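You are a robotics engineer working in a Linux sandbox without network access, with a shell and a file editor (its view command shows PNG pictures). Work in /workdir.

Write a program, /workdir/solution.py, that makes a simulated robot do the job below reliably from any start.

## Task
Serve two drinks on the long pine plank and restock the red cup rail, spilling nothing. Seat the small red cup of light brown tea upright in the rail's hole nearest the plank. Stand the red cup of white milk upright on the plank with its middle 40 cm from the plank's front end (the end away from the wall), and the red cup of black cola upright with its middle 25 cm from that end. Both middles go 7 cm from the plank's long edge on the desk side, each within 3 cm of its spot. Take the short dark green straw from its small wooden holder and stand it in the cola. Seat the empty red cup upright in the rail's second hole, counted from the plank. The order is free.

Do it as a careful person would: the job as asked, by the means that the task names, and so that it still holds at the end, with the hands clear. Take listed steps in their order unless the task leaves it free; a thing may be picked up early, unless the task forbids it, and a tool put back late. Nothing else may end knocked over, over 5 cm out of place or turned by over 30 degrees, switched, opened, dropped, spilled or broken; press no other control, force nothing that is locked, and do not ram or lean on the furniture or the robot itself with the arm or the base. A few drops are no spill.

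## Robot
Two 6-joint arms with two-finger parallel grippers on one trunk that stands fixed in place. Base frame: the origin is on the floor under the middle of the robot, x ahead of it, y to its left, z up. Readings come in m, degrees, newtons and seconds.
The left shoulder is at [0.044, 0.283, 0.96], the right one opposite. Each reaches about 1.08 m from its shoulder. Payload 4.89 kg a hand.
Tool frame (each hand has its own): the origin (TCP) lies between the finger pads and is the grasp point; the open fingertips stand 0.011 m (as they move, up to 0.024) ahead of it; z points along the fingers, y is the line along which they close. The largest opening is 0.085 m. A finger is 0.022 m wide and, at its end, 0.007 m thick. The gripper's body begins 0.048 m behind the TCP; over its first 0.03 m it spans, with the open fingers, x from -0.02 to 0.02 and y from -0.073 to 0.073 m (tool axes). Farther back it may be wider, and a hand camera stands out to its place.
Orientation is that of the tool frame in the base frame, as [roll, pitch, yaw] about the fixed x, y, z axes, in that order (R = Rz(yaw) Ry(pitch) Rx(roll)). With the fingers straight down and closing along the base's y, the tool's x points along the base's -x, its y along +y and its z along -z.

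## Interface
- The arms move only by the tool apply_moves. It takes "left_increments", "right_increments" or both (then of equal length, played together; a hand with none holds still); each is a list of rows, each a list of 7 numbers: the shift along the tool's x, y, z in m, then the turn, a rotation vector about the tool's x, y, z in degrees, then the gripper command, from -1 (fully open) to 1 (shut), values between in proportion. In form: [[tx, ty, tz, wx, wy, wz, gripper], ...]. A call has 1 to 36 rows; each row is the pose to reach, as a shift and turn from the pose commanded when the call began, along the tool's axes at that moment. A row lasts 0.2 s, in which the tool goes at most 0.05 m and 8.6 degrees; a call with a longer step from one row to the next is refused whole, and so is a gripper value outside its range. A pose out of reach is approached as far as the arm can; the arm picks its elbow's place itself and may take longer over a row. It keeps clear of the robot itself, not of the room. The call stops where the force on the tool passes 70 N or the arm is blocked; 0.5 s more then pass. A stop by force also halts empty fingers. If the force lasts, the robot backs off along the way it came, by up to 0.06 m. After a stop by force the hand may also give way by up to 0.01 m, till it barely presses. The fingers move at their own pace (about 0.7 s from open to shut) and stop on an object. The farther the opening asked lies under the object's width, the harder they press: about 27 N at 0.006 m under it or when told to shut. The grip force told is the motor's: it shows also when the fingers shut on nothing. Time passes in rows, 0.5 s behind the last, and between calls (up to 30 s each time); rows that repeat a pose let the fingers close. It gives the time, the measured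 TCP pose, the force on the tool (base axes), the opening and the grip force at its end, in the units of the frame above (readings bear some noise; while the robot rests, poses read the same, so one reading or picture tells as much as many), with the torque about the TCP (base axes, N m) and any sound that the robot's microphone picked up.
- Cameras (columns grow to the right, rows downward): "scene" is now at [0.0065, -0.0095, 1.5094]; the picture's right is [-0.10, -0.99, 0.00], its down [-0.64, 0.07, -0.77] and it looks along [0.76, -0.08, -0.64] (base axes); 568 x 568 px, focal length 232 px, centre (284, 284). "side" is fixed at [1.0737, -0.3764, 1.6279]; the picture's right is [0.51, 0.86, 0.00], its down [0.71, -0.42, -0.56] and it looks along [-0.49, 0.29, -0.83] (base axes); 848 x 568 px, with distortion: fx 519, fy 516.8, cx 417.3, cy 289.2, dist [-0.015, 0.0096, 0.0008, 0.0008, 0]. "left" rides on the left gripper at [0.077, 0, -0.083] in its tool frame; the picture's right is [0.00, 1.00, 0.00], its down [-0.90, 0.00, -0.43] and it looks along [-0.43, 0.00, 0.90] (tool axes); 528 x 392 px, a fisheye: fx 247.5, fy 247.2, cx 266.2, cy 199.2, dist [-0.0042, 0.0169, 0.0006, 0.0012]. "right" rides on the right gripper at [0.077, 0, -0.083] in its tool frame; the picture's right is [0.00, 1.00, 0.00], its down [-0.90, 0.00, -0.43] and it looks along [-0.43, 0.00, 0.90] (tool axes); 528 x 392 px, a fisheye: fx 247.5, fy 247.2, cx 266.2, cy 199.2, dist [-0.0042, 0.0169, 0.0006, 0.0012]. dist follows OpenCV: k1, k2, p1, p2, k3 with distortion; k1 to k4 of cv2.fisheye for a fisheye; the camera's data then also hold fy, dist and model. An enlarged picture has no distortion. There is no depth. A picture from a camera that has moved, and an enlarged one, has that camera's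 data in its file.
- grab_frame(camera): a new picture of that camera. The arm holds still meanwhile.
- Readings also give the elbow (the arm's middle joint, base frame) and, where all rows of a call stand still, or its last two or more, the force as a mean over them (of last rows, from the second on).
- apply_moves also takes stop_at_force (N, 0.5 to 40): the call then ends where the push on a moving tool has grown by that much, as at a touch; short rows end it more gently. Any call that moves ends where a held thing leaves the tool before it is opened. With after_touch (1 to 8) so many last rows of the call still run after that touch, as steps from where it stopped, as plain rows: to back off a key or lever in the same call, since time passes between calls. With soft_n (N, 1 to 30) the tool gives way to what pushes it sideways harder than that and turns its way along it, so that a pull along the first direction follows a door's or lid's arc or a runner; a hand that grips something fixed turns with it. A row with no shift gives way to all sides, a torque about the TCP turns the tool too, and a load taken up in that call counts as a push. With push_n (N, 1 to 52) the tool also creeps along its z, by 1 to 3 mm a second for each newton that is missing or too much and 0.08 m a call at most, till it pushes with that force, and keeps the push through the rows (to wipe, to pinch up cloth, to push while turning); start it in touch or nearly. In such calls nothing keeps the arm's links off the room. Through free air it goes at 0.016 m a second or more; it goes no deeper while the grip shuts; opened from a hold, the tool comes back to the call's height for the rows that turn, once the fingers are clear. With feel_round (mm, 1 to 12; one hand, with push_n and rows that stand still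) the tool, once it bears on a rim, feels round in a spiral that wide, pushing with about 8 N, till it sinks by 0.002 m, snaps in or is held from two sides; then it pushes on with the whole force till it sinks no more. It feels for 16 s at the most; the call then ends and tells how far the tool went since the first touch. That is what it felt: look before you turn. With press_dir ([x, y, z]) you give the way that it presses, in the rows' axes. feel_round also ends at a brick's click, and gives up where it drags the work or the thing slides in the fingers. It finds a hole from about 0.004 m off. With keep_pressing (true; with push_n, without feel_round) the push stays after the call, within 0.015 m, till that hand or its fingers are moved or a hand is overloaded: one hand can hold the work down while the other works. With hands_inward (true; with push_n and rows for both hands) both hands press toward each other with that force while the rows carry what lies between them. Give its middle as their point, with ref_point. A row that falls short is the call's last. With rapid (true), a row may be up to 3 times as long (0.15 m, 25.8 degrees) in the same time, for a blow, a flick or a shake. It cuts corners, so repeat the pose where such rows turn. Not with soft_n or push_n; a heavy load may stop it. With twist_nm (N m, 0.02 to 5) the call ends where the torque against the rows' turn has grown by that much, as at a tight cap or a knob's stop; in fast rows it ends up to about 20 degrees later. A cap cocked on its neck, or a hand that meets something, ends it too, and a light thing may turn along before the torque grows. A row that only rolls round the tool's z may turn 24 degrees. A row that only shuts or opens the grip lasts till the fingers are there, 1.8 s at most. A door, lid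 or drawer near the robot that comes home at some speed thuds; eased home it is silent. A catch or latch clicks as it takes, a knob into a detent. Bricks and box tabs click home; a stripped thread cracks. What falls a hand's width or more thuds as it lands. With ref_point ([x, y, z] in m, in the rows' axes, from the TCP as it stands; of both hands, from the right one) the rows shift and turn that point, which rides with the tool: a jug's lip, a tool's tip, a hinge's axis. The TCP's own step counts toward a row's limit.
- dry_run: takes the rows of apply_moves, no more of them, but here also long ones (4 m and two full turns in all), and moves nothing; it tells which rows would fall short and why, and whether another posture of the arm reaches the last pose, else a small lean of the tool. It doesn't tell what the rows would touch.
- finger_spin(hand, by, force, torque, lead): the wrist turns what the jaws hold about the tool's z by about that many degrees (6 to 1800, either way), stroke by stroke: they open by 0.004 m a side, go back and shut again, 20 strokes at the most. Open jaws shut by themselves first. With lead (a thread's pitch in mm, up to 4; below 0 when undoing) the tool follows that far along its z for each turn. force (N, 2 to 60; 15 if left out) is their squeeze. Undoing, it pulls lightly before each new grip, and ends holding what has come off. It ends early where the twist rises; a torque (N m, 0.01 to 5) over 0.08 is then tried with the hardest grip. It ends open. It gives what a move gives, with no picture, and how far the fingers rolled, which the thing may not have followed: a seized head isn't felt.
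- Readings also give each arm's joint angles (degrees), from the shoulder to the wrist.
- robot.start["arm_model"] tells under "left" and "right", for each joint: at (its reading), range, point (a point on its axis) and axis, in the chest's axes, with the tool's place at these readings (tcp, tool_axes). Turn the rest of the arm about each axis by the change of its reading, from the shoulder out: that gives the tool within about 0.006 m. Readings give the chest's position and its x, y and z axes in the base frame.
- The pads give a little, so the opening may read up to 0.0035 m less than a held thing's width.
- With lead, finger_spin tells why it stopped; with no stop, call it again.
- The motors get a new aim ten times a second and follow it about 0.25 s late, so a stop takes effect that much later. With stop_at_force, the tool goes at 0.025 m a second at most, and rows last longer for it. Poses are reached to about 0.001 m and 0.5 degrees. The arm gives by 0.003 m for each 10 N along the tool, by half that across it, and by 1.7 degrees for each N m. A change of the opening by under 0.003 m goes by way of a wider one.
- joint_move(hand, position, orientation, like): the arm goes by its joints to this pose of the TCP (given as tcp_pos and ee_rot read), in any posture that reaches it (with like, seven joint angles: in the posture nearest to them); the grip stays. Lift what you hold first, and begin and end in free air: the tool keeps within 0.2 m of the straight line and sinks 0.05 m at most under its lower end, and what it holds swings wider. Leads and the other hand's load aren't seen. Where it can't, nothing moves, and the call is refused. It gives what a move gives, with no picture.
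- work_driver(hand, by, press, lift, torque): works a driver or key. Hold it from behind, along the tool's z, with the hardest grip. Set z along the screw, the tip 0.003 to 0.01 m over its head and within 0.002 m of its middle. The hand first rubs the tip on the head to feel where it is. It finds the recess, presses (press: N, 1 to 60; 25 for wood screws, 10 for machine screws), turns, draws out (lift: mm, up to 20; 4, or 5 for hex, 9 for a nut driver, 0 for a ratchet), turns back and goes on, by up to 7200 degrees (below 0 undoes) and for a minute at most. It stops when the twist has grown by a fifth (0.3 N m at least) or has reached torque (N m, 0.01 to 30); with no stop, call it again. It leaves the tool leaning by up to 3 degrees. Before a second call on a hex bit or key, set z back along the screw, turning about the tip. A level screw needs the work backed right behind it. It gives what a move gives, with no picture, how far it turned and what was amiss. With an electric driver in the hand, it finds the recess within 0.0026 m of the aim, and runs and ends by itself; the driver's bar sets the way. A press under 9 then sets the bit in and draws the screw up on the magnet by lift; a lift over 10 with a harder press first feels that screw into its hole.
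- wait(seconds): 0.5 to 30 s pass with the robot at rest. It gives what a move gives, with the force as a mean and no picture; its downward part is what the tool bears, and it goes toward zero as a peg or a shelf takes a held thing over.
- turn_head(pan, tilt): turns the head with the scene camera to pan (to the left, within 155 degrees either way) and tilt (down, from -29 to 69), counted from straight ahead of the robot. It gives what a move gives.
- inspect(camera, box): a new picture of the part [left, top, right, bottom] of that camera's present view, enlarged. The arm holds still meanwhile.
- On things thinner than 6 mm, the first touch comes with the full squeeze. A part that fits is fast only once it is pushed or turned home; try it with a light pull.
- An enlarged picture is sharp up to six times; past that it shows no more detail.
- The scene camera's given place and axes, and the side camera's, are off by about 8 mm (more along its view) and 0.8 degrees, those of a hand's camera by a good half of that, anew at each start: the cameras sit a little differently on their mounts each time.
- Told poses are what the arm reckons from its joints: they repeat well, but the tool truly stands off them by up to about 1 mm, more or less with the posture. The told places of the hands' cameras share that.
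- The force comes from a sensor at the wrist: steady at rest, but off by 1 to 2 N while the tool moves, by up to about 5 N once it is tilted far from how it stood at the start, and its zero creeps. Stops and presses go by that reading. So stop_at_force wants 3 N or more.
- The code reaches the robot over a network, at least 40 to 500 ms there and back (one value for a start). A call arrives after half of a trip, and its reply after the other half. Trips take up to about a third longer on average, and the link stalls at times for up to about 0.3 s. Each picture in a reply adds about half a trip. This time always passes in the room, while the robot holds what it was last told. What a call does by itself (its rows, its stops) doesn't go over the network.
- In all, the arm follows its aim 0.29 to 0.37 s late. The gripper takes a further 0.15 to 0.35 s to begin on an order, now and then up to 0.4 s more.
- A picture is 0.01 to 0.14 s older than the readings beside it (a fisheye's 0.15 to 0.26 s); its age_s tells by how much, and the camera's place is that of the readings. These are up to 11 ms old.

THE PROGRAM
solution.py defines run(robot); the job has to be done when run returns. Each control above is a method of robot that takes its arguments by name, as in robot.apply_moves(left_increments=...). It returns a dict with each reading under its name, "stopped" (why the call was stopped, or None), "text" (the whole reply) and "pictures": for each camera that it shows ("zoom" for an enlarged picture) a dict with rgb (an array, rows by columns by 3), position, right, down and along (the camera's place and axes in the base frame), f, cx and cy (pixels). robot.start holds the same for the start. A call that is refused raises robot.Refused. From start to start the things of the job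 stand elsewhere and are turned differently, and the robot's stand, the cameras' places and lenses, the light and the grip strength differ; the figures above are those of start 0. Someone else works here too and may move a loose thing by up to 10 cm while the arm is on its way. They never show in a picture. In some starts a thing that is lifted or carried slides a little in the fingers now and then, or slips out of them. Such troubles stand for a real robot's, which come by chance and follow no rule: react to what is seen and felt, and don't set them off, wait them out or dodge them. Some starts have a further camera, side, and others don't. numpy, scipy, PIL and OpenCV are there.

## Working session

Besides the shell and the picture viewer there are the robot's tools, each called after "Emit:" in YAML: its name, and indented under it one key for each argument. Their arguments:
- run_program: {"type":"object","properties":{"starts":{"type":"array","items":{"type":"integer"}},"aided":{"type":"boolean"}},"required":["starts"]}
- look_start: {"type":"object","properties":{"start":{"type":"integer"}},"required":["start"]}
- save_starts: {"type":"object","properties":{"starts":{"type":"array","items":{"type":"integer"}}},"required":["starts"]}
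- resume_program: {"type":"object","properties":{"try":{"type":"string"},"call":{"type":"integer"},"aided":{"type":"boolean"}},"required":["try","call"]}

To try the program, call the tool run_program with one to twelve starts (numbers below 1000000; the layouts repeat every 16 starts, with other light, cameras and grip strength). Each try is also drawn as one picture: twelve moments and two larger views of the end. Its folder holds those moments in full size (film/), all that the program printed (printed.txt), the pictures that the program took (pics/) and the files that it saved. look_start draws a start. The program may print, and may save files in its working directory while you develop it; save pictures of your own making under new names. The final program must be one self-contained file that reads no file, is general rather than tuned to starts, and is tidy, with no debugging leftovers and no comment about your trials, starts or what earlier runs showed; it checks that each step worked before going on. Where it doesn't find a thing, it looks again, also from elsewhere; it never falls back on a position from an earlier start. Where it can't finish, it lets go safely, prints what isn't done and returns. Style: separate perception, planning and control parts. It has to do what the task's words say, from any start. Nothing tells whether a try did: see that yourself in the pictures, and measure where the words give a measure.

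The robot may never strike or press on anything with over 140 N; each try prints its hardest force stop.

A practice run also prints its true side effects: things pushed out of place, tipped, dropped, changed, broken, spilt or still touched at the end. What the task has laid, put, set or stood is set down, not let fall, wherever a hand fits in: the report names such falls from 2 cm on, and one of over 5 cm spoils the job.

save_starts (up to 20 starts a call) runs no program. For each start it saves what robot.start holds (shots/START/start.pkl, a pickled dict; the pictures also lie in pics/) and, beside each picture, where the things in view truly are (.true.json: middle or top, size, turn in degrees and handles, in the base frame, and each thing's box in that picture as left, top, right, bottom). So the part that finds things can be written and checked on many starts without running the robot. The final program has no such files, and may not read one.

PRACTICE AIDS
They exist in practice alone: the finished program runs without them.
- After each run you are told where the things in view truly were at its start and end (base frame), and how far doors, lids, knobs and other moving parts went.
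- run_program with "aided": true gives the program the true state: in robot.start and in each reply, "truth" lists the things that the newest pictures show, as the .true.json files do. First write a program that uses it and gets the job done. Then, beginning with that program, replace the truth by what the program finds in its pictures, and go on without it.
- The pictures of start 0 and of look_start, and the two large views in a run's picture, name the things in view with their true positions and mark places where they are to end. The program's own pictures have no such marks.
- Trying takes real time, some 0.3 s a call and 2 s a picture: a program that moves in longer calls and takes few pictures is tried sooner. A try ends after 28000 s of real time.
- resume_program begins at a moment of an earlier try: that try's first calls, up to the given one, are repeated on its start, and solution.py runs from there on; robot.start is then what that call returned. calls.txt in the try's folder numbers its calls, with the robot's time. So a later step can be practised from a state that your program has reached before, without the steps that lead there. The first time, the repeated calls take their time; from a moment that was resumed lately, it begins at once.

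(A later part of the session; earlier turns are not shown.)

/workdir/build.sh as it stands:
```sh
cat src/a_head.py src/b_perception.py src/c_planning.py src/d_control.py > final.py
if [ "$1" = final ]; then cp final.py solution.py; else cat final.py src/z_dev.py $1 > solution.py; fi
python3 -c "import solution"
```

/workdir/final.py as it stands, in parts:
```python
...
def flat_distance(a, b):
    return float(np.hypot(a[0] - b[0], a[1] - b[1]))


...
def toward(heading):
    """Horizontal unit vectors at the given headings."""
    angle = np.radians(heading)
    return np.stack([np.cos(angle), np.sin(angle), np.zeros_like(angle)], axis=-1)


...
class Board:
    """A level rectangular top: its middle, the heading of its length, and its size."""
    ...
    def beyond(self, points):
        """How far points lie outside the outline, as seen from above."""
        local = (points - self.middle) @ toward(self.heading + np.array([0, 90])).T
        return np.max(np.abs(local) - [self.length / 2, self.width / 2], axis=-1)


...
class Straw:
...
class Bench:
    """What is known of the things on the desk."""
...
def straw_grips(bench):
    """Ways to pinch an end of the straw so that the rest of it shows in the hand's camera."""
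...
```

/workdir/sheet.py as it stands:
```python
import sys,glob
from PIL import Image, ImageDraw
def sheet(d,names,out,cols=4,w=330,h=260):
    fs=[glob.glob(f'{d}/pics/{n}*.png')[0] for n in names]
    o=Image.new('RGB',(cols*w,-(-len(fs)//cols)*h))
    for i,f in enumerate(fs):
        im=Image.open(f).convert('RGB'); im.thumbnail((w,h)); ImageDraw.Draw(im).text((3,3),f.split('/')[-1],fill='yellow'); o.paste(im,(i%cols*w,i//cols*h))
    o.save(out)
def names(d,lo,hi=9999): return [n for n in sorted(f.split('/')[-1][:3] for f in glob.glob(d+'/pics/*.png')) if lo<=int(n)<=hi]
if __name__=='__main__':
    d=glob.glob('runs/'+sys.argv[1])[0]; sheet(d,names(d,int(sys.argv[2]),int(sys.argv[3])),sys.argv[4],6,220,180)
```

Emit:
run_program:
  starts: [144,146,147,148]
  aided: true

```text
start 144: the program ran to its end; ended at 776 s after 394 calls; force stops 0; side effects: none; picture: runs/047_start144/film.png
truly, at the start (base frame, m): blue-marked cup middle [0.601, -0.274, 0.832], turned -116.0 degrees; fourth cup rail hole top [0.567, -0.115, 0.775], turned -90.0 degrees; cup middle [0.569, -0.022, 0.799], turned 10.0 degrees; serving plank top [0.8, -0.23, 0.808], turned -90.0 degrees; cup middle [0.563, 0.066, 0.799], turned -40.0 degrees; short stirring straw middle [0.671, 0.175, 0.791], turned -50.0 degrees; cup middle [0.726, 0.007, 0.774], turned 129.0 degrees; third cup rail hole top [0.569, -0.022, 0.775], turned -90.0 degrees; straw holder middle [0.668, 0.179, 0.764], turned -50.0 degrees
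truly, at the end (base frame, m): blue-marked cup middle [0.567, -0.116, 0.799], turned -116.0 degrees; fourth cup rail hole top [0.567, -0.115, 0.775], turned -90.0 degrees; cup middle [0.903, -0.23, 0.832], turned 13.0 degrees; serving plank top [0.8, -0.23, 0.808], turned -90.0 degrees; cup middle [0.753, -0.23, 0.832], turned -37.0 degrees; short stirring straw middle [0.76, -0.228, 0.843], turned -127.0 degrees; cup middle [0.57, -0.022, 0.799], turned 137.0 degrees; third cup rail hole top [0.569, -0.022, 0.775], turned -90.0 degrees
truly, parts that move: tripod head plate turns from 0 (shut) to 180 (open) degrees: 0 at the start, 0 to 0 on the way, 0 at the end; tripod head knob turns from 0 (shut) to 270 (open) degrees: 0 at the start, 0 to 0 on the way, 0 at the end
Setback: the empty cup already stands on the spot.
SERVED empty on top try 1
Setback: the empty cup already stands on the spot.
SERVED empty unbeknown try 1
Setback: no clear pose is in reach.
Setback: no clear pose is in reach.
Setback: no clear pose is in reach.
Setback: no clear pose is in reach.
FAILED before corner
SERVED straw corner try 0

start 146: the program ran to its end; ended at 753 s after 399 calls; force stops 0; side effects: none; picture: runs/047_start146/film.png
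truly, at the start (base frame, m): blue-marked cup middle [0.637, -0.16, 0.832], turned -73.0 degrees; fourth cup rail hole top [0.567, -0.065, 0.775], turned -90.0 degrees; cup middle [0.569, 0.028, 0.799], turned 10.0 degrees; serving plank top [0.8, -0.18, 0.808], turned -90.0 degrees; cup middle [0.563, 0.116, 0.799], turned -40.0 degrees; short stirring straw middle [0.671, 0.225, 0.791], turned -50.0 degrees; cup middle [0.748, 0.07, 0.774], turned 147.0 degrees; third cup rail hole top [0.569, 0.028, 0.775], turned -90.0 degrees; straw holder middle [0.668, 0.229, 0.764], turned -50.0 degrees
truly, at the end (base frame, m): blue-marked cup middle [0.568, -0.066, 0.799], turned -73.0 degrees; fourth cup rail hole top [0.567, -0.065, 0.775], turned -90.0 degrees; cup middle [0.901, -0.181, 0.832], turned 12.0 degrees; serving plank top [0.8, -0.18, 0.808], turned -90.0 degrees; cup middle [0.751, -0.181, 0.832], turned -39.0 degrees; short stirring straw middle [0.748, -0.187, 0.843], turned -70.0 degrees; cup middle [0.569, 0.028, 0.799], turned 146.0 degrees; third cup rail hole top [0.569, 0.028, 0.775], turned -90.0 degrees
truly, parts that move: tripod head knob turns from 0 (shut) to 270 (open) degrees: 0 at the start, 0 to 0 on the way, 0 at the end; tripod head plate turns from 0 (shut) to 180 (open) degrees: 0 at the start, 0 to 0 on the way, 0 at the end; hole punch lever turns from 0 (shut) to 20 (open) degrees: -0 at the start, -0 to -0 on the way, -0 at the end
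Setback: the empty cup already stands on the spot.
SERVED empty on top try 1
Setback: the empty cup already stands on the spot.
SERVED empty unbeknown try 1
Setback: no clear pose is in reach.
Setback: no clear pose is in reach.
Setback: no clear pose is in reach.
Setback: no clear pose is in reach.
FAILED before corner
SERVED straw corner try 0

start 147: the program ran to its end; ended at 702 s after 414 calls; force stops 0; side effects: none; picture: runs/047_start147/film.png
truly, at the start (base frame, m): blue-marked cup middle [0.543, -0.176, 0.832], turned 10.0 degrees; fourth cup rail hole top [0.467, -0.065, 0.775], turned -90.0 degrees; cup middle [0.469, 0.028, 0.799], turned 10.0 degrees; serving plank top [0.7, -0.18, 0.808], turned -90.0 degrees; cup middle [0.463, 0.116, 0.799], turned -40.0 degrees; short stirring straw middle [0.571, 0.225, 0.791], turned -50.0 degrees; cup middle [0.643, 0.068, 0.774], turned -80.0 degrees; third cup rail hole top [0.469, 0.028, 0.775], turned -90.0 degrees; straw holder middle [0.568, 0.229, 0.764], turned -50.0 degrees; usb connector middle [0.788, 0.253, 0.755], turned -74.0 degrees; barrel connector middle [0.792, 0.298, 0.755], turned -115.0 degrees
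truly, at the end (base frame, m): blue-marked cup middle [0.467, -0.066, 0.799], turned 11.0 degrees; fourth cup rail hole top [0.467, -0.065, 0.775], turned -90.0 degrees; cup middle [0.802, -0.179, 0.832], turned 13.0 degrees; serving plank top [0.7, -0.18, 0.808], turned -90.0 degrees; cup middle [0.651, -0.18, 0.832], turned -38.0 degrees; short stirring straw middle [0.654, -0.173, 0.843], turned 81.0 degrees; cup middle [0.467, 0.029, 0.799], turned -69.0 degrees; third cup rail hole top [0.469, 0.028, 0.775], turned -90.0 degrees
truly, parts that move: tripod head knob turns from 0 (shut) to 270 (open) degrees: 0 at the start, 0 to 0 on the way, 0 at the end; tripod head plate turns from 0 (shut) to 180 (open) degrees: 0 at the start, 0 to 0 on the way, 0 at the end
Setback: the empty cup is not seen under the hand.
Setback: the empty cup already stands on the spot.
SERVED empty on top try 1
Setback: the empty cup already stands on the spot.
SERVED empty unbeknown try 1
PICKED on try 0 LAID corner 35 59 66
PICKED on try 0 LAID under 105 50 104
PICKED on try 0 LAID rail 29 148 80
SERVED straw rail try 0

start 148: the program ran to its end; ended at 662 s after 394 calls; force stops 0; side effects: none; picture: runs/047_start148/film.png
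truly, at the start (base frame, m): blue-marked cup middle [0.61, -0.164, 0.832], turned -146.0 degrees; fourth cup rail hole top [0.567, -0.065, 0.775], turned -90.0 degrees; cup middle [0.569, 0.028, 0.799], turned 10.0 degrees; serving plank top [0.8, -0.18, 0.808], turned -90.0 degrees; cup middle [0.563, 0.116, 0.799], turned -40.0 degrees; short stirring straw middle [0.671, 0.225, 0.791], turned -50.0 degrees; cup middle [0.743, 0.069, 0.774], turned -86.0 degrees; third cup rail hole top [0.569, 0.028, 0.775], turned -90.0 degrees; straw holder middle [0.668, 0.229, 0.764], turned -50.0 degrees
truly, at the end (base frame, m): blue-marked cup middle [0.568, -0.067, 0.799], turned -145.0 degrees; fourth cup rail hole top [0.567, -0.065, 0.775], turned -90.0 degrees; cup middle [0.902, -0.179, 0.832], turned 14.0 degrees; serving plank top [0.8, -0.18, 0.808], turned -90.0 degrees; cup middle [0.752, -0.181, 0.832], turned -38.0 degrees; short stirring straw middle [0.751, -0.18, 0.847], turned -55.0 degrees; cup middle [0.57, 0.028, 0.799], turned -80.0 degrees; third cup rail hole top [0.569, 0.028, 0.775], turned -90.0 degrees
truly, parts that move: tripod head knob turns from 0 (shut) to 270 (open) degrees: 0 at the start, 0 to 0 on the way, 0 at the end; tripod head plate turns from 0 (shut) to 180 (open) degrees: 0 at the start, 0 to 0 on the way, 0 at the end; hole punch lever turns from 0 (shut) to 20 (open) degrees: -0 at the start, -0 to -0 on the way, -0 at the end
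Setback: the empty cup already stands on the spot.
SERVED empty on top try 1
Setback: the empty cup already stands on the spot.
SERVED empty unbeknown try 1
Setback: no clear pose is in reach.
Setback: no clear pose is in reach.
Setback: no clear pose is in reach.
Setback: no clear pose is in reach.
FAILED before corner
SERVED straw corner try 0
```

```bash
cd /workdir && for s in 144 146 148; do grep "  dry" runs/047_start$s/trace.txt | awk '{print $2}' | sort | uniq -c | tr '\n' ' '; echo; done; cat > sim_straw.py <<'EOF'
from final import *
rail=Board(np.array([0.517,0.08,0.788]),90.0,0.385,0.089); plank=Board(np.array([0.75,-0.18,0.808]),0.0,0.6,0.14)
cups={'tea':np.array([0.517,-0.065,0.821]),'empty':np.array([0.519,0.028,0.821]),'cola':np.array([0.7,-0.18,0.854]),'milk':np.array([0.85,-0.18,0.854])}
b=Bench(rail,plank,[],cups,None,np.array([0.62,0.226,0.778])); rng=np.random.default_rng(0); n=ok=0; bad=[]
while n<600:
    m=np.array([rng.uniform(0.56,0.85),rng.uniform(-0.11,0.3),0.753]); w=toward(rng.uniform(0,360))*0.035; ends=np.array([m+w,m-w])
    if rail.beyond(ends).min()<0.003 or min(flat_distance(p,b.holder) for p in np.linspace(*ends,9))<0.033: continue
    n+=1; b.straw=Straw(*ends)
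    if straw_grips(b): ok+=1
    else: bad.append('rail' if rail.beyond(ends).max()<0.035 else 'plank' if plank.beyond(ends).max()<0.05 else 'holder' if flat_distance(m,b.holder)<0.08 else 'other')
import collections; print(ok/n,collections.Counter(bad))
EOF
python3 sim_straw.py
```

```text
      4 _run>lay>can_reach       2 _run>survey>can_reach       3 check>sight_cup>identify>can_reach 
      4 _run>lay>can_reach       2 _run>survey>can_reach       3 check>sight_cup>identify>can_reach       3 serve>serve_cup>sight_spot>can_reach       2 survey>measure_bench>identify>can_reach       2 take_cup>sight_cup>identify>can_reach 
      4 _run>lay>can_reach       3 _run>survey>can_reach       3 check>sight_cup>identify>can_reach       3 serve>serve_cup>sight_spot>can_reach       2 survey>measure_bench>identify>can_reach       2 take_cup>sight_cup>identify>can_reach 
0.945 Counter({'plank': 17, 'rail': 9, 'holder': 5, 'other': 2})
```

```bash
cd /workdir && sh build.sh final && awk 'length>100' solution.py | wc -l && cmp final.py solution.py && cp -r src bak/src_run048 && python3 -m pyflakes solution.py 2>&1 | head -3
```

```text
0
python3.13: No module named pyflakes
```

Emit:
run_program:
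  starts: [152,153,154,155,156,157,158,159,160,161,162,163]

```text
start 152: the program ran to its end; ended at 388 s after 241 calls; force stops 0; side effects: none; picture: runs/048_start152/film.png
truly, at the start (base frame, m): blue-marked cup middle [0.633, -0.154, 0.832], turned 148.0 degrees; fourth cup rail hole top [0.567, -0.065, 0.775], turned -90.0 degrees; cup middle [0.569, 0.028, 0.799], turned 10.0 degrees; serving plank top [0.8, -0.18, 0.808], turned -90.0 degrees; cup middle [0.563, 0.116, 0.799], turned -40.0 degrees; short stirring straw middle [0.671, 0.225, 0.791], turned -50.0 degrees; cup middle [0.72, 0.084, 0.774], turned -58.0 degrees; third cup rail hole top [0.569, 0.028, 0.775], turned -90.0 degrees; straw holder middle [0.668, 0.229, 0.764], turned -50.0 degrees
truly, at the end (base frame, m): blue-marked cup middle [0.567, -0.066, 0.799], turned 147.0 degrees; fourth cup rail hole top [0.567, -0.065, 0.775], turned -90.0 degrees; cup middle [0.9, -0.18, 0.832], turned 11.0 degrees; serving plank top [0.8, -0.18, 0.808], turned -90.0 degrees; cup middle [0.751, -0.18, 0.832], turned -40.0 degrees; short stirring straw middle [0.751, -0.179, 0.847], turned -37.0 degrees; cup middle [0.568, 0.027, 0.799], turned -56.0 degrees; third cup rail hole top [0.569, 0.028, 0.775], turned -90.0 degrees
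truly, parts that move: tripod head knob turns from 0 (shut) to 270 (open) degrees: 0 at the start, 0 to 0 on the way, 0 at the end; tripod head plate turns from 0 (shut) to 180 (open) degrees: 0 at the start, 0 to 0 on the way, 0 at the end; hole punch lever turns from 0 (shut) to 20 (open) degrees: -0 at the start, -0 to -0 on the way, -0 at the end
All done.

start 153: the program ran to its end; ended at 364 s after 230 calls; force stops 0; side effects: none; picture: runs/048_start153/film.png
truly, at the start (base frame, m): blue-marked cup middle [0.537, -0.159, 0.832], turned -142.0 degrees; fourth cup rail hole top [0.467, -0.015, 0.775], turned -90.0 degrees; cup middle [0.469, 0.078, 0.799], turned 10.0 degrees; serving plank top [0.7, -0.13, 0.808], turned -90.0 degrees; cup middle [0.463, 0.166, 0.799], turned -40.0 degrees; short stirring straw middle [0.571, 0.275, 0.791], turned -50.0 degrees; cup middle [0.694, 0.112, 0.774], turned -129.0 degrees; third cup rail hole top [0.469, 0.078, 0.775], turned -90.0 degrees; straw holder middle [0.568, 0.279, 0.764], turned -50.0 degrees; usb connector middle [0.788, 0.303, 0.755], turned -74.0 degrees; barrel connector middle [0.792, 0.348, 0.755], turned -115.0 degrees
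truly, at the end (base frame, m): blue-marked cup middle [0.467, -0.016, 0.799], turned -142.0 degrees; fourth cup rail hole top [0.467, -0.015, 0.775], turned -90.0 degrees; cup middle [0.801, -0.13, 0.832], turned 10.0 degrees; serving plank top [0.7, -0.13, 0.808], turned -90.0 degrees; cup middle [0.653, -0.13, 0.832], turned -38.0 degrees; short stirring straw middle [0.653, -0.138, 0.843], turned -21.0 degrees; cup middle [0.469, 0.077, 0.799], turned -126.0 degrees; third cup rail hole top [0.469, 0.078, 0.775], turned -90.0 degrees
truly, parts that move: tripod head knob turns from 0 (shut) to 270 (open) degrees: 0 at the start, 0 to 0 on the way, 0 at the end; tripod head plate turns from 0 (shut) to 180 (open) degrees: 0 at the start, 0 to 0 on the way, 0 at the end
All done.

start 154: the program ran to its end; ended at 876 s after 550 calls; force stops 0; side effects: none; picture: runs/048_start154/film.png
truly, at the start (base frame, m): blue-marked cup middle [0.603, -0.131, 0.832], turned 95.0 degrees; fourth cup rail hole top [0.517, -0.065, 0.775], turned -90.0 degrees; cup middle [0.519, 0.028, 0.799], turned 10.0 degrees; serving plank top [0.75, -0.18, 0.808], turned -90.0 degrees; cup middle [0.513, 0.116, 0.799], turned -40.0 degrees; short stirring straw middle [0.621, 0.225, 0.791], turned -50.0 degrees; cup middle [0.752, 0.062, 0.774], turned 93.0 degrees; third cup rail hole top [0.519, 0.028, 0.775], turned -90.0 degrees; straw holder middle [0.618, 0.229, 0.764], turned -50.0 degrees
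truly, at the end (base frame, m): blue-marked cup middle [0.518, -0.065, 0.799], turned 94.0 degrees; fourth cup rail hole top [0.517, -0.065, 0.775], turned -90.0 degrees; cup middle [0.852, -0.18, 0.832], turned 12.0 degrees; serving plank top [0.75, -0.18, 0.808], turned -90.0 degrees; cup middle [0.702, -0.18, 0.832], turned -38.0 degrees; short stirring straw middle [0.699, -0.187, 0.843], turned -47.0 degrees; cup middle [0.595, 0.143, 0.77], turned -67.0 degrees; third cup rail hole top [0.519, 0.028, 0.775], turned -90.0 degrees
truly, parts that move: tripod head knob turns from 0 (shut) to 270 (open) degrees: 0 at the start, 0 to 0 on the way, 0 at the end; tripod head plate turns from 0 (shut) to 180 (open) degrees: 0 at the start, 0 to 0 on the way, 0 at the end
Setback: the empty cup is not seen under the hand.
Setback: a move was stopped: stopped in row 9 (right hand): the held thing left the tool; the commanded pose is now the measured one.
Setback: the empty cup is not standing anywhere in view.
Setback: no clear pose is in reach.
Setback: the empty cup is not standing anywhere in view.
Setback: no clear pose is in reach.
Setback: the empty cup is not standing anywhere in view.
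Setback: no clear pose is in reach.
Setback: the empty cup is not standing anywhere in view.
Setback: no clear pose is in reach.
Setback: the empty cup is not standing anywhere in view.
Not done: empty.

start 155: the program ran to its end; ended at 358 s after 230 calls; force stops 0; side effects: none; picture: runs/048_start155/film.png
truly, at the start (base frame, m): blue-marked cup middle [0.552, -0.151, 0.832], turned 0.0 degrees; fourth cup rail hole top [0.467, -0.065, 0.775], turned -90.0 degrees; cup middle [0.469, 0.028, 0.799], turned 10.0 degrees; serving plank top [0.7, -0.18, 0.808], turned -90.0 degrees; cup middle [0.463, 0.116, 0.799], turned -40.0 degrees; short stirring straw middle [0.571, 0.225, 0.791], turned -50.0 degrees; cup middle [0.626, 0.055, 0.774], turned 26.0 degrees; third cup rail hole top [0.469, 0.028, 0.775], turned -90.0 degrees; straw holder middle [0.568, 0.229, 0.764], turned -50.0 degrees; usb connector middle [0.788, 0.253, 0.755], turned -74.0 degrees; barrel connector middle [0.792, 0.298, 0.755], turned -115.0 degrees
truly, at the end (base frame, m): blue-marked cup middle [0.467, -0.066, 0.799], turned 0.0 degrees; fourth cup rail hole top [0.467, -0.065, 0.775], turned -90.0 degrees; cup middle [0.801, -0.179, 0.832], turned 12.0 degrees; serving plank top [0.7, -0.18, 0.808], turned -90.0 degrees; cup middle [0.651, -0.18, 0.832], turned -38.0 degrees; short stirring straw middle [0.651, -0.179, 0.847], turned -39.0 degrees; cup middle [0.467, 0.029, 0.799], turned 30.0 degrees; third cup rail hole top [0.469, 0.028, 0.775], turned -90.0 degrees
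truly, parts that move: tripod head knob turns from 0 (shut) to 270 (open) degrees: 0 at the start, 0 to 0 on the way, 0 at the end; tripod head plate turns from 0 (shut) to 180 (open) degrees: 0 at the start, 0 to 0 on the way, 0 at the end
All done.

start 156: the program ran to its end; ended at 354 s after 232 calls; force stops 0; side effects: none; picture: runs/048_start156/film.png
truly, at the start (base frame, m): blue-marked cup middle [0.587, -0.209, 0.832], turned -142.0 degrees; fourth cup rail hole top [0.517, -0.065, 0.775], turned -90.0 degrees; cup middle [0.519, 0.028, 0.799], turned 10.0 degrees; serving plank top [0.75, -0.18, 0.808], turned -90.0 degrees; cup middle [0.513, 0.116, 0.799], turned -40.0 degrees; short stirring straw middle [0.621, 0.225, 0.791], turned -50.0 degrees; cup middle [0.68, 0.082, 0.774], turned 46.0 degrees; third cup rail hole top [0.519, 0.028, 0.775], turned -90.0 degrees; straw holder middle [0.618, 0.229, 0.764], turned -50.0 degrees; usb connector middle [0.838, 0.253, 0.755], turned -74.0 degrees
truly, at the end (base frame, m): blue-marked cup middle [0.517, -0.066, 0.799], turned -142.0 degrees; fourth cup rail hole top [0.517, -0.065, 0.775], turned -90.0 degrees; cup middle [0.852, -0.18, 0.832], turned 12.0 degrees; serving plank top [0.75, -0.18, 0.808], turned -90.0 degrees; cup middle [0.701, -0.18, 0.832], turned -39.0 degrees; short stirring straw middle [0.701, -0.179, 0.847], turned -38.0 degrees; cup middle [0.519, 0.028, 0.799], turned 49.0 degrees; third cup rail hole top [0.519, 0.028, 0.775], turned -90.0 degrees
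truly, parts that move: tripod head knob turns from 0 (shut) to 270 (open) degrees: 0 at the start, 0 to 0 on the way, 0 at the end; tripod head plate turns from 0 (shut) to 180 (open) degrees: 0 at the start, 0 to 0 on the way, 0 at the end
All done.

start 157: the program ran to its end; ended at 401 s after 242 calls; force stops 0; side effects: none; picture: runs/048_start157/film.png
truly, at the start (base frame, m): blue-marked cup middle [0.637, -0.209, 0.832], turned -142.0 degrees; fourth cup rail hole top [0.567, -0.065, 0.775], turned -90.0 degrees; cup middle [0.569, 0.028, 0.799], turned 10.0 degrees; serving plank top [0.8, -0.18, 0.808], turned -90.0 degrees; cup middle [0.563, 0.116, 0.799], turned -40.0 degrees; short stirring straw middle [0.671, 0.225, 0.791], turned -50.0 degrees; cup middle [0.754, 0.083, 0.774], turned -79.0 degrees; third cup rail hole top [0.569, 0.028, 0.775], turned -90.0 degrees; straw holder middle [0.668, 0.229, 0.764], turned -50.0 degrees
truly, at the end (base frame, m): blue-marked cup middle [0.567, -0.066, 0.799], turned -142.0 degrees; fourth cup rail hole top [0.567, -0.065, 0.775], turned -90.0 degrees; cup middle [0.902, -0.179, 0.832], turned 12.0 degrees; serving plank top [0.8, -0.18, 0.808], turned -90.0 degrees; cup middle [0.752, -0.179, 0.832], turned -39.0 degrees; short stirring straw middle [0.751, -0.178, 0.847], turned -37.0 degrees; cup middle [0.569, 0.028, 0.799], turned -75.0 degrees; third cup rail hole top [0.569, 0.028, 0.775], turned -90.0 degrees
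truly, parts that move: tripod head knob turns from 0 (shut) to 270 (open) degrees: 0 at the start, 0 to 0 on the way, 0 at the end; tripod head plate turns from 0 (shut) to 180 (open) degrees: 0 at the start, 0 to 0 on the way, 0 at the end; hole punch lever turns from 0 (shut) to 20 (open) degrees: -0 at the start, -0 to -0 on the way, -0 at the end
All done.

start 158: the program ran to its end; ended at 462 s after 235 calls; force stops 0; side effects: none; picture: runs/048_start158/film.png
truly, at the start (base frame, m): blue-marked cup middle [0.581, -0.221, 0.832], turned -115.0 degrees; fourth cup rail hole top [0.517, -0.065, 0.775], turned -90.0 degrees; cup middle [0.519, 0.028, 0.799], turned 10.0 degrees; serving plank top [0.75, -0.18, 0.808], turned -90.0 degrees; cup middle [0.513, 0.116, 0.799], turned -40.0 degrees; short stirring straw middle [0.621, 0.225, 0.791], turned -50.0 degrees; cup middle [0.716, 0.062, 0.774], turned -23.0 degrees; third cup rail hole top [0.519, 0.028, 0.775], turned -90.0 degrees; straw holder middle [0.618, 0.229, 0.764], turned -50.0 degrees; usb connector middle [0.838, 0.253, 0.755], turned -74.0 degrees; barrel connector middle [0.842, 0.298, 0.755], turned -115.0 degrees
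truly, at the end (base frame, m): blue-marked cup middle [0.517, -0.066, 0.799], turned -116.0 degrees; fourth cup rail hole top [0.517, -0.065, 0.775], turned -90.0 degrees; cup middle [0.852, -0.18, 0.832], turned 12.0 degrees; serving plank top [0.75, -0.18, 0.808], turned -90.0 degrees; cup middle [0.702, -0.181, 0.832], turned -39.0 degrees; short stirring straw middle [0.702, -0.181, 0.847], turned -38.0 degrees; cup middle [0.519, 0.027, 0.799], turned -22.0 degrees; third cup rail hole top [0.519, 0.028, 0.775], turned -90.0 degrees
truly, parts that move: tripod head knob turns from 0 (shut) to 270 (open) degrees: 0 at the start, 0 to 0 on the way, 0 at the end; tripod head plate turns from 0 (shut) to 180 (open) degrees: 0 at the start, 0 to 0 on the way, 0 at the end; binder cover turns from 0 (shut) to 175 (open) degrees: -0 at the start, -0 to -0 on the way, -0 at the end
All done.

start 159: the program ran to its end; ended at 1519 s after 1021 calls; force stops 0; side effects: none; picture: runs/048_start159/film.png
truly, at the start (base frame, m): blue-marked cup middle [0.542, -0.143, 0.832], turned 74.0 degrees; fourth cup rail hole top [0.467, -0.065, 0.775], turned -90.0 degrees; cup middle [0.469, 0.028, 0.799], turned 10.0 degrees; serving plank top [0.7, -0.18, 0.808], turned -90.0 degrees; cup middle [0.463, 0.116, 0.799], turned -40.0 degrees; short stirring straw middle [0.571, 0.225, 0.791], turned -50.0 degrees; cup middle [0.68, 0.07, 0.774], turned -90.0 degrees; third cup rail hole top [0.469, 0.028, 0.775], turned -90.0 degrees; straw holder middle [0.568, 0.229, 0.764], turned -50.0 degrees; usb connector middle [0.788, 0.253, 0.755], turned -74.0 degrees; barrel connector middle [0.792, 0.298, 0.755], turned -115.0 degrees
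truly, at the end (base frame, m): blue-marked cup middle [0.467, -0.066, 0.799], turned 74.0 degrees; fourth cup rail hole top [0.467, -0.065, 0.775], turned -90.0 degrees; cup middle [0.802, -0.18, 0.832], turned 11.0 degrees; serving plank top [0.7, -0.18, 0.808], turned -90.0 degrees; cup middle [0.652, -0.18, 0.832], turned -38.0 degrees; short stirring straw middle [0.652, -0.172, 0.843], turned -180.0 degrees; cup middle [0.469, 0.028, 0.799], turned -89.0 degrees; third cup rail hole top [0.469, 0.028, 0.775], turned -90.0 degrees
truly, parts that move: tripod head knob turns from 0 (shut) to 270 (open) degrees: 0 at the start, 0 to 0 on the way, 0 at the end; tripod head plate turns from 0 (shut) to 180 (open) degrees: 0 at the start, 0 to 0 on the way, 0 at the end; speaker volume knob turns from 0 (shut) to 240 (open) degrees: 0 at the start, 0 to 0 on the way, 0 at the end; number pad enter key slides from 0 (shut) to 3 (open) mm: -0 at the start, -0 to -0 on the way, -0 at the end
Setback: a move was stopped: stopped in row 18 (right hand): the held thing left the tool; the commanded pose is now the measured one.
Setback: a move was stopped: stopped in row 8 (right hand): the held thing left the tool; the commanded pose is now the measured one.
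Setback: the straw is nowhere in view.
Setback: the straw is nowhere in view.
Setback: the straw is nowhere in view.
Setback: the straw is nowhere in view.
Setback: the straw is nowhere in view.
Not done: straw.

start 160: the program ran to its end; ended at 356 s after 238 calls; force stops 0; side effects: none; picture: runs/048_start160/film.png
truly, at the start (base frame, m): blue-marked cup middle [0.601, -0.274, 0.832], turned -116.0 degrees; fourth cup rail hole top [0.567, -0.115, 0.775], turned -90.0 degrees; cup middle [0.569, -0.022, 0.799], turned 10.0 degrees; serving plank top [0.8, -0.23, 0.808], turned -90.0 degrees; cup middle [0.563, 0.066, 0.799], turned -40.0 degrees; short stirring straw middle [0.671, 0.175, 0.791], turned -50.0 degrees; cup middle [0.726, 0.007, 0.774], turned 129.0 degrees; third cup rail hole top [0.569, -0.022, 0.775], turned -90.0 degrees; straw holder middle [0.668, 0.179, 0.764], turned -50.0 degrees
truly, at the end (base frame, m): blue-marked cup middle [0.568, -0.115, 0.799], turned -116.0 degrees; fourth cup rail hole top [0.567, -0.115, 0.775], turned -90.0 degrees; cup middle [0.901, -0.231, 0.832], turned 10.0 degrees; serving plank top [0.8, -0.23, 0.808], turned -90.0 degrees; cup middle [0.751, -0.232, 0.832], turned -40.0 degrees; short stirring straw middle [0.749, -0.239, 0.843], turned -32.0 degrees; cup middle [0.568, -0.022, 0.799], turned 127.0 degrees; third cup rail hole top [0.569, -0.022, 0.775], turned -90.0 degrees
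truly, parts that move: tripod head plate turns from 0 (shut) to 180 (open) degrees: 0 at the start, 0 to 0 on the way, 0 at the end; tripod head knob turns from 0 (shut) to 270 (open) degrees: 0 at the start, 0 to 0 on the way, 0 at the end
All done.

start 161: the program ran to its end; ended at 352 s after 242 calls; force stops 0; side effects: none; picture: runs/048_start161/film.png
truly, at the start (base frame, m): blue-marked cup middle [0.649, -0.148, 0.832], turned 139.0 degrees; fourth cup rail hole top [0.567, -0.065, 0.775], turned -90.0 degrees; cup middle [0.569, 0.028, 0.799], turned 10.0 degrees; serving plank top [0.8, -0.18, 0.808], turned -90.0 degrees; cup middle [0.563, 0.116, 0.799], turned -40.0 degrees; short stirring straw middle [0.671, 0.225, 0.791], turned -50.0 degrees; cup middle [0.754, 0.077, 0.774], turned -37.0 degrees; third cup rail hole top [0.569, 0.028, 0.775], turned -90.0 degrees; straw holder middle [0.668, 0.229, 0.764], turned -50.0 degrees
truly, at the end (base frame, m): blue-marked cup middle [0.567, -0.067, 0.799], turned 140.0 degrees; fourth cup rail hole top [0.567, -0.065, 0.775], turned -90.0 degrees; cup middle [0.901, -0.18, 0.832], turned 12.0 degrees; serving plank top [0.8, -0.18, 0.808], turned -90.0 degrees; cup middle [0.752, -0.181, 0.832], turned -39.0 degrees; short stirring straw middle [0.748, -0.188, 0.843], turned -38.0 degrees; cup middle [0.568, 0.028, 0.799], turned -34.0 degrees; third cup rail hole top [0.569, 0.028, 0.775], turned -90.0 degrees
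truly, parts that move: tripod head plate turns from 0 (shut) to 180 (open) degrees: 0 at the start, 0 to 0 on the way, 0 at the end; hole punch lever turns from 0 (shut) to 20 (open) degrees: -0 at the start, -0 to -0 on the way, -0 at the end; tripod head knob turns from 0 (shut) to 270 (open) degrees: 0 at the start, 0 to 0 on the way, 0 at the end
All done.

start 162: the program ran to its end; ended at 358 s after 242 calls; force stops 0; side effects: none; picture: runs/048_start162/film.png
truly, at the start (base frame, m): blue-marked cup middle [0.637, -0.16, 0.832], turned -73.0 degrees; fourth cup rail hole top [0.567, -0.065, 0.775], turned -90.0 degrees; cup middle [0.569, 0.028, 0.799], turned 10.0 degrees; serving plank top [0.8, -0.18, 0.808], turned -90.0 degrees; cup middle [0.563, 0.116, 0.799], turned -40.0 degrees; short stirring straw middle [0.671, 0.225, 0.791], turned -50.0 degrees; cup middle [0.748, 0.07, 0.774], turned 147.0 degrees; third cup rail hole top [0.569, 0.028, 0.775], turned -90.0 degrees; straw holder middle [0.668, 0.229, 0.764], turned -50.0 degrees
truly, at the end (base frame, m): blue-marked cup middle [0.568, -0.065, 0.799], turned -68.0 degrees; fourth cup rail hole top [0.567, -0.065, 0.775], turned -90.0 degrees; cup middle [0.902, -0.179, 0.832], turned 13.0 degrees; serving plank top [0.8, -0.18, 0.808], turned -90.0 degrees; cup middle [0.752, -0.18, 0.832], turned -38.0 degrees; short stirring straw middle [0.753, -0.188, 0.843], turned -30.0 degrees; cup middle [0.568, 0.027, 0.799], turned 147.0 degrees; third cup rail hole top [0.569, 0.028, 0.775], turned -90.0 degrees
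truly, parts that move: tripod head knob turns from 0 (shut) to 270 (open) degrees: 0 at the start, 0 to 0 on the way, 0 at the end; tripod head plate turns from 0 (shut) to 180 (open) degrees: 0 at the start, 0 to 0 on the way, 0 at the end; hole punch lever turns from 0 (shut) to 20 (open) degrees: -0 at the start, -0 to -0 on the way, -0 at the end
All done.

start 163: the program ran to its end; ended at 373 s after 231 calls; force stops 0; side effects: none; picture: runs/048_start163/film.png
truly, at the start (base frame, m): blue-marked cup middle [0.543, -0.176, 0.832], turned 10.0 degrees; fourth cup rail hole top [0.467, -0.065, 0.775], turned -90.0 degrees; cup middle [0.469, 0.028, 0.799], turned 10.0 degrees; serving plank top [0.7, -0.18, 0.808], turned -90.0 degrees; cup middle [0.463, 0.116, 0.799], turned -40.0 degrees; short stirring straw middle [0.571, 0.225, 0.791], turned -50.0 degrees; cup middle [0.643, 0.068, 0.774], turned -80.0 degrees; third cup rail hole top [0.469, 0.028, 0.775], turned -90.0 degrees; straw holder middle [0.568, 0.229, 0.764], turned -50.0 degrees; barrel connector middle [0.792, 0.298, 0.755], turned -115.0 degrees; usb connector middle [0.788, 0.253, 0.755], turned -74.0 degrees
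truly, at the end (base frame, m): blue-marked cup middle [0.467, -0.067, 0.799], turned 11.0 degrees; fourth cup rail hole top [0.467, -0.065, 0.775], turned -90.0 degrees; cup middle [0.801, -0.179, 0.832], turned 12.0 degrees; serving plank top [0.7, -0.18, 0.808], turned -90.0 degrees; cup middle [0.652, -0.18, 0.832], turned -39.0 degrees; short stirring straw middle [0.651, -0.179, 0.847], turned -39.0 degrees; cup middle [0.469, 0.028, 0.799], turned -78.0 degrees; third cup rail hole top [0.469, 0.028, 0.775], turned -90.0 degrees
truly, parts that move: tripod head knob turns from 0 (shut) to 270 (open) degrees: 0 at the start, 0 to 0 on the way, 0 at the end; tripod head plate turns from 0 (shut) to 180 (open) degrees: 0 at the start, 0 to 0 on the way, 0 at the end
All done.
```

```bash
cd /workdir && python3 - <<'EOF'
from sheet import *
import glob
d='runs/048_start154'; z=[f.split('/')[-1][:3] for f in sorted(glob.glob(d+'/pics/*zoom.png')) if 280<int(f.split('/')[-1][:3])<420]; print(z)
sheet(d,z[:4],'v154.png',4,330,330)
d='runs/048_start159'; n=[x for x in sorted(f.split('/')[-1].split('_')[0] for f in glob.glob(d+'/pics/*.png')) if 225<int(x)<310]; print(n)
sheet(d,[x+'_' for x in n][:18],'v159.png',6,220,180)
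EOF
```

```text
['284', '348', '413']
['230', '240', '246', '251', '255', '261', '267', '277', '280', '286', '290', '294', '299', '305', '309']
```

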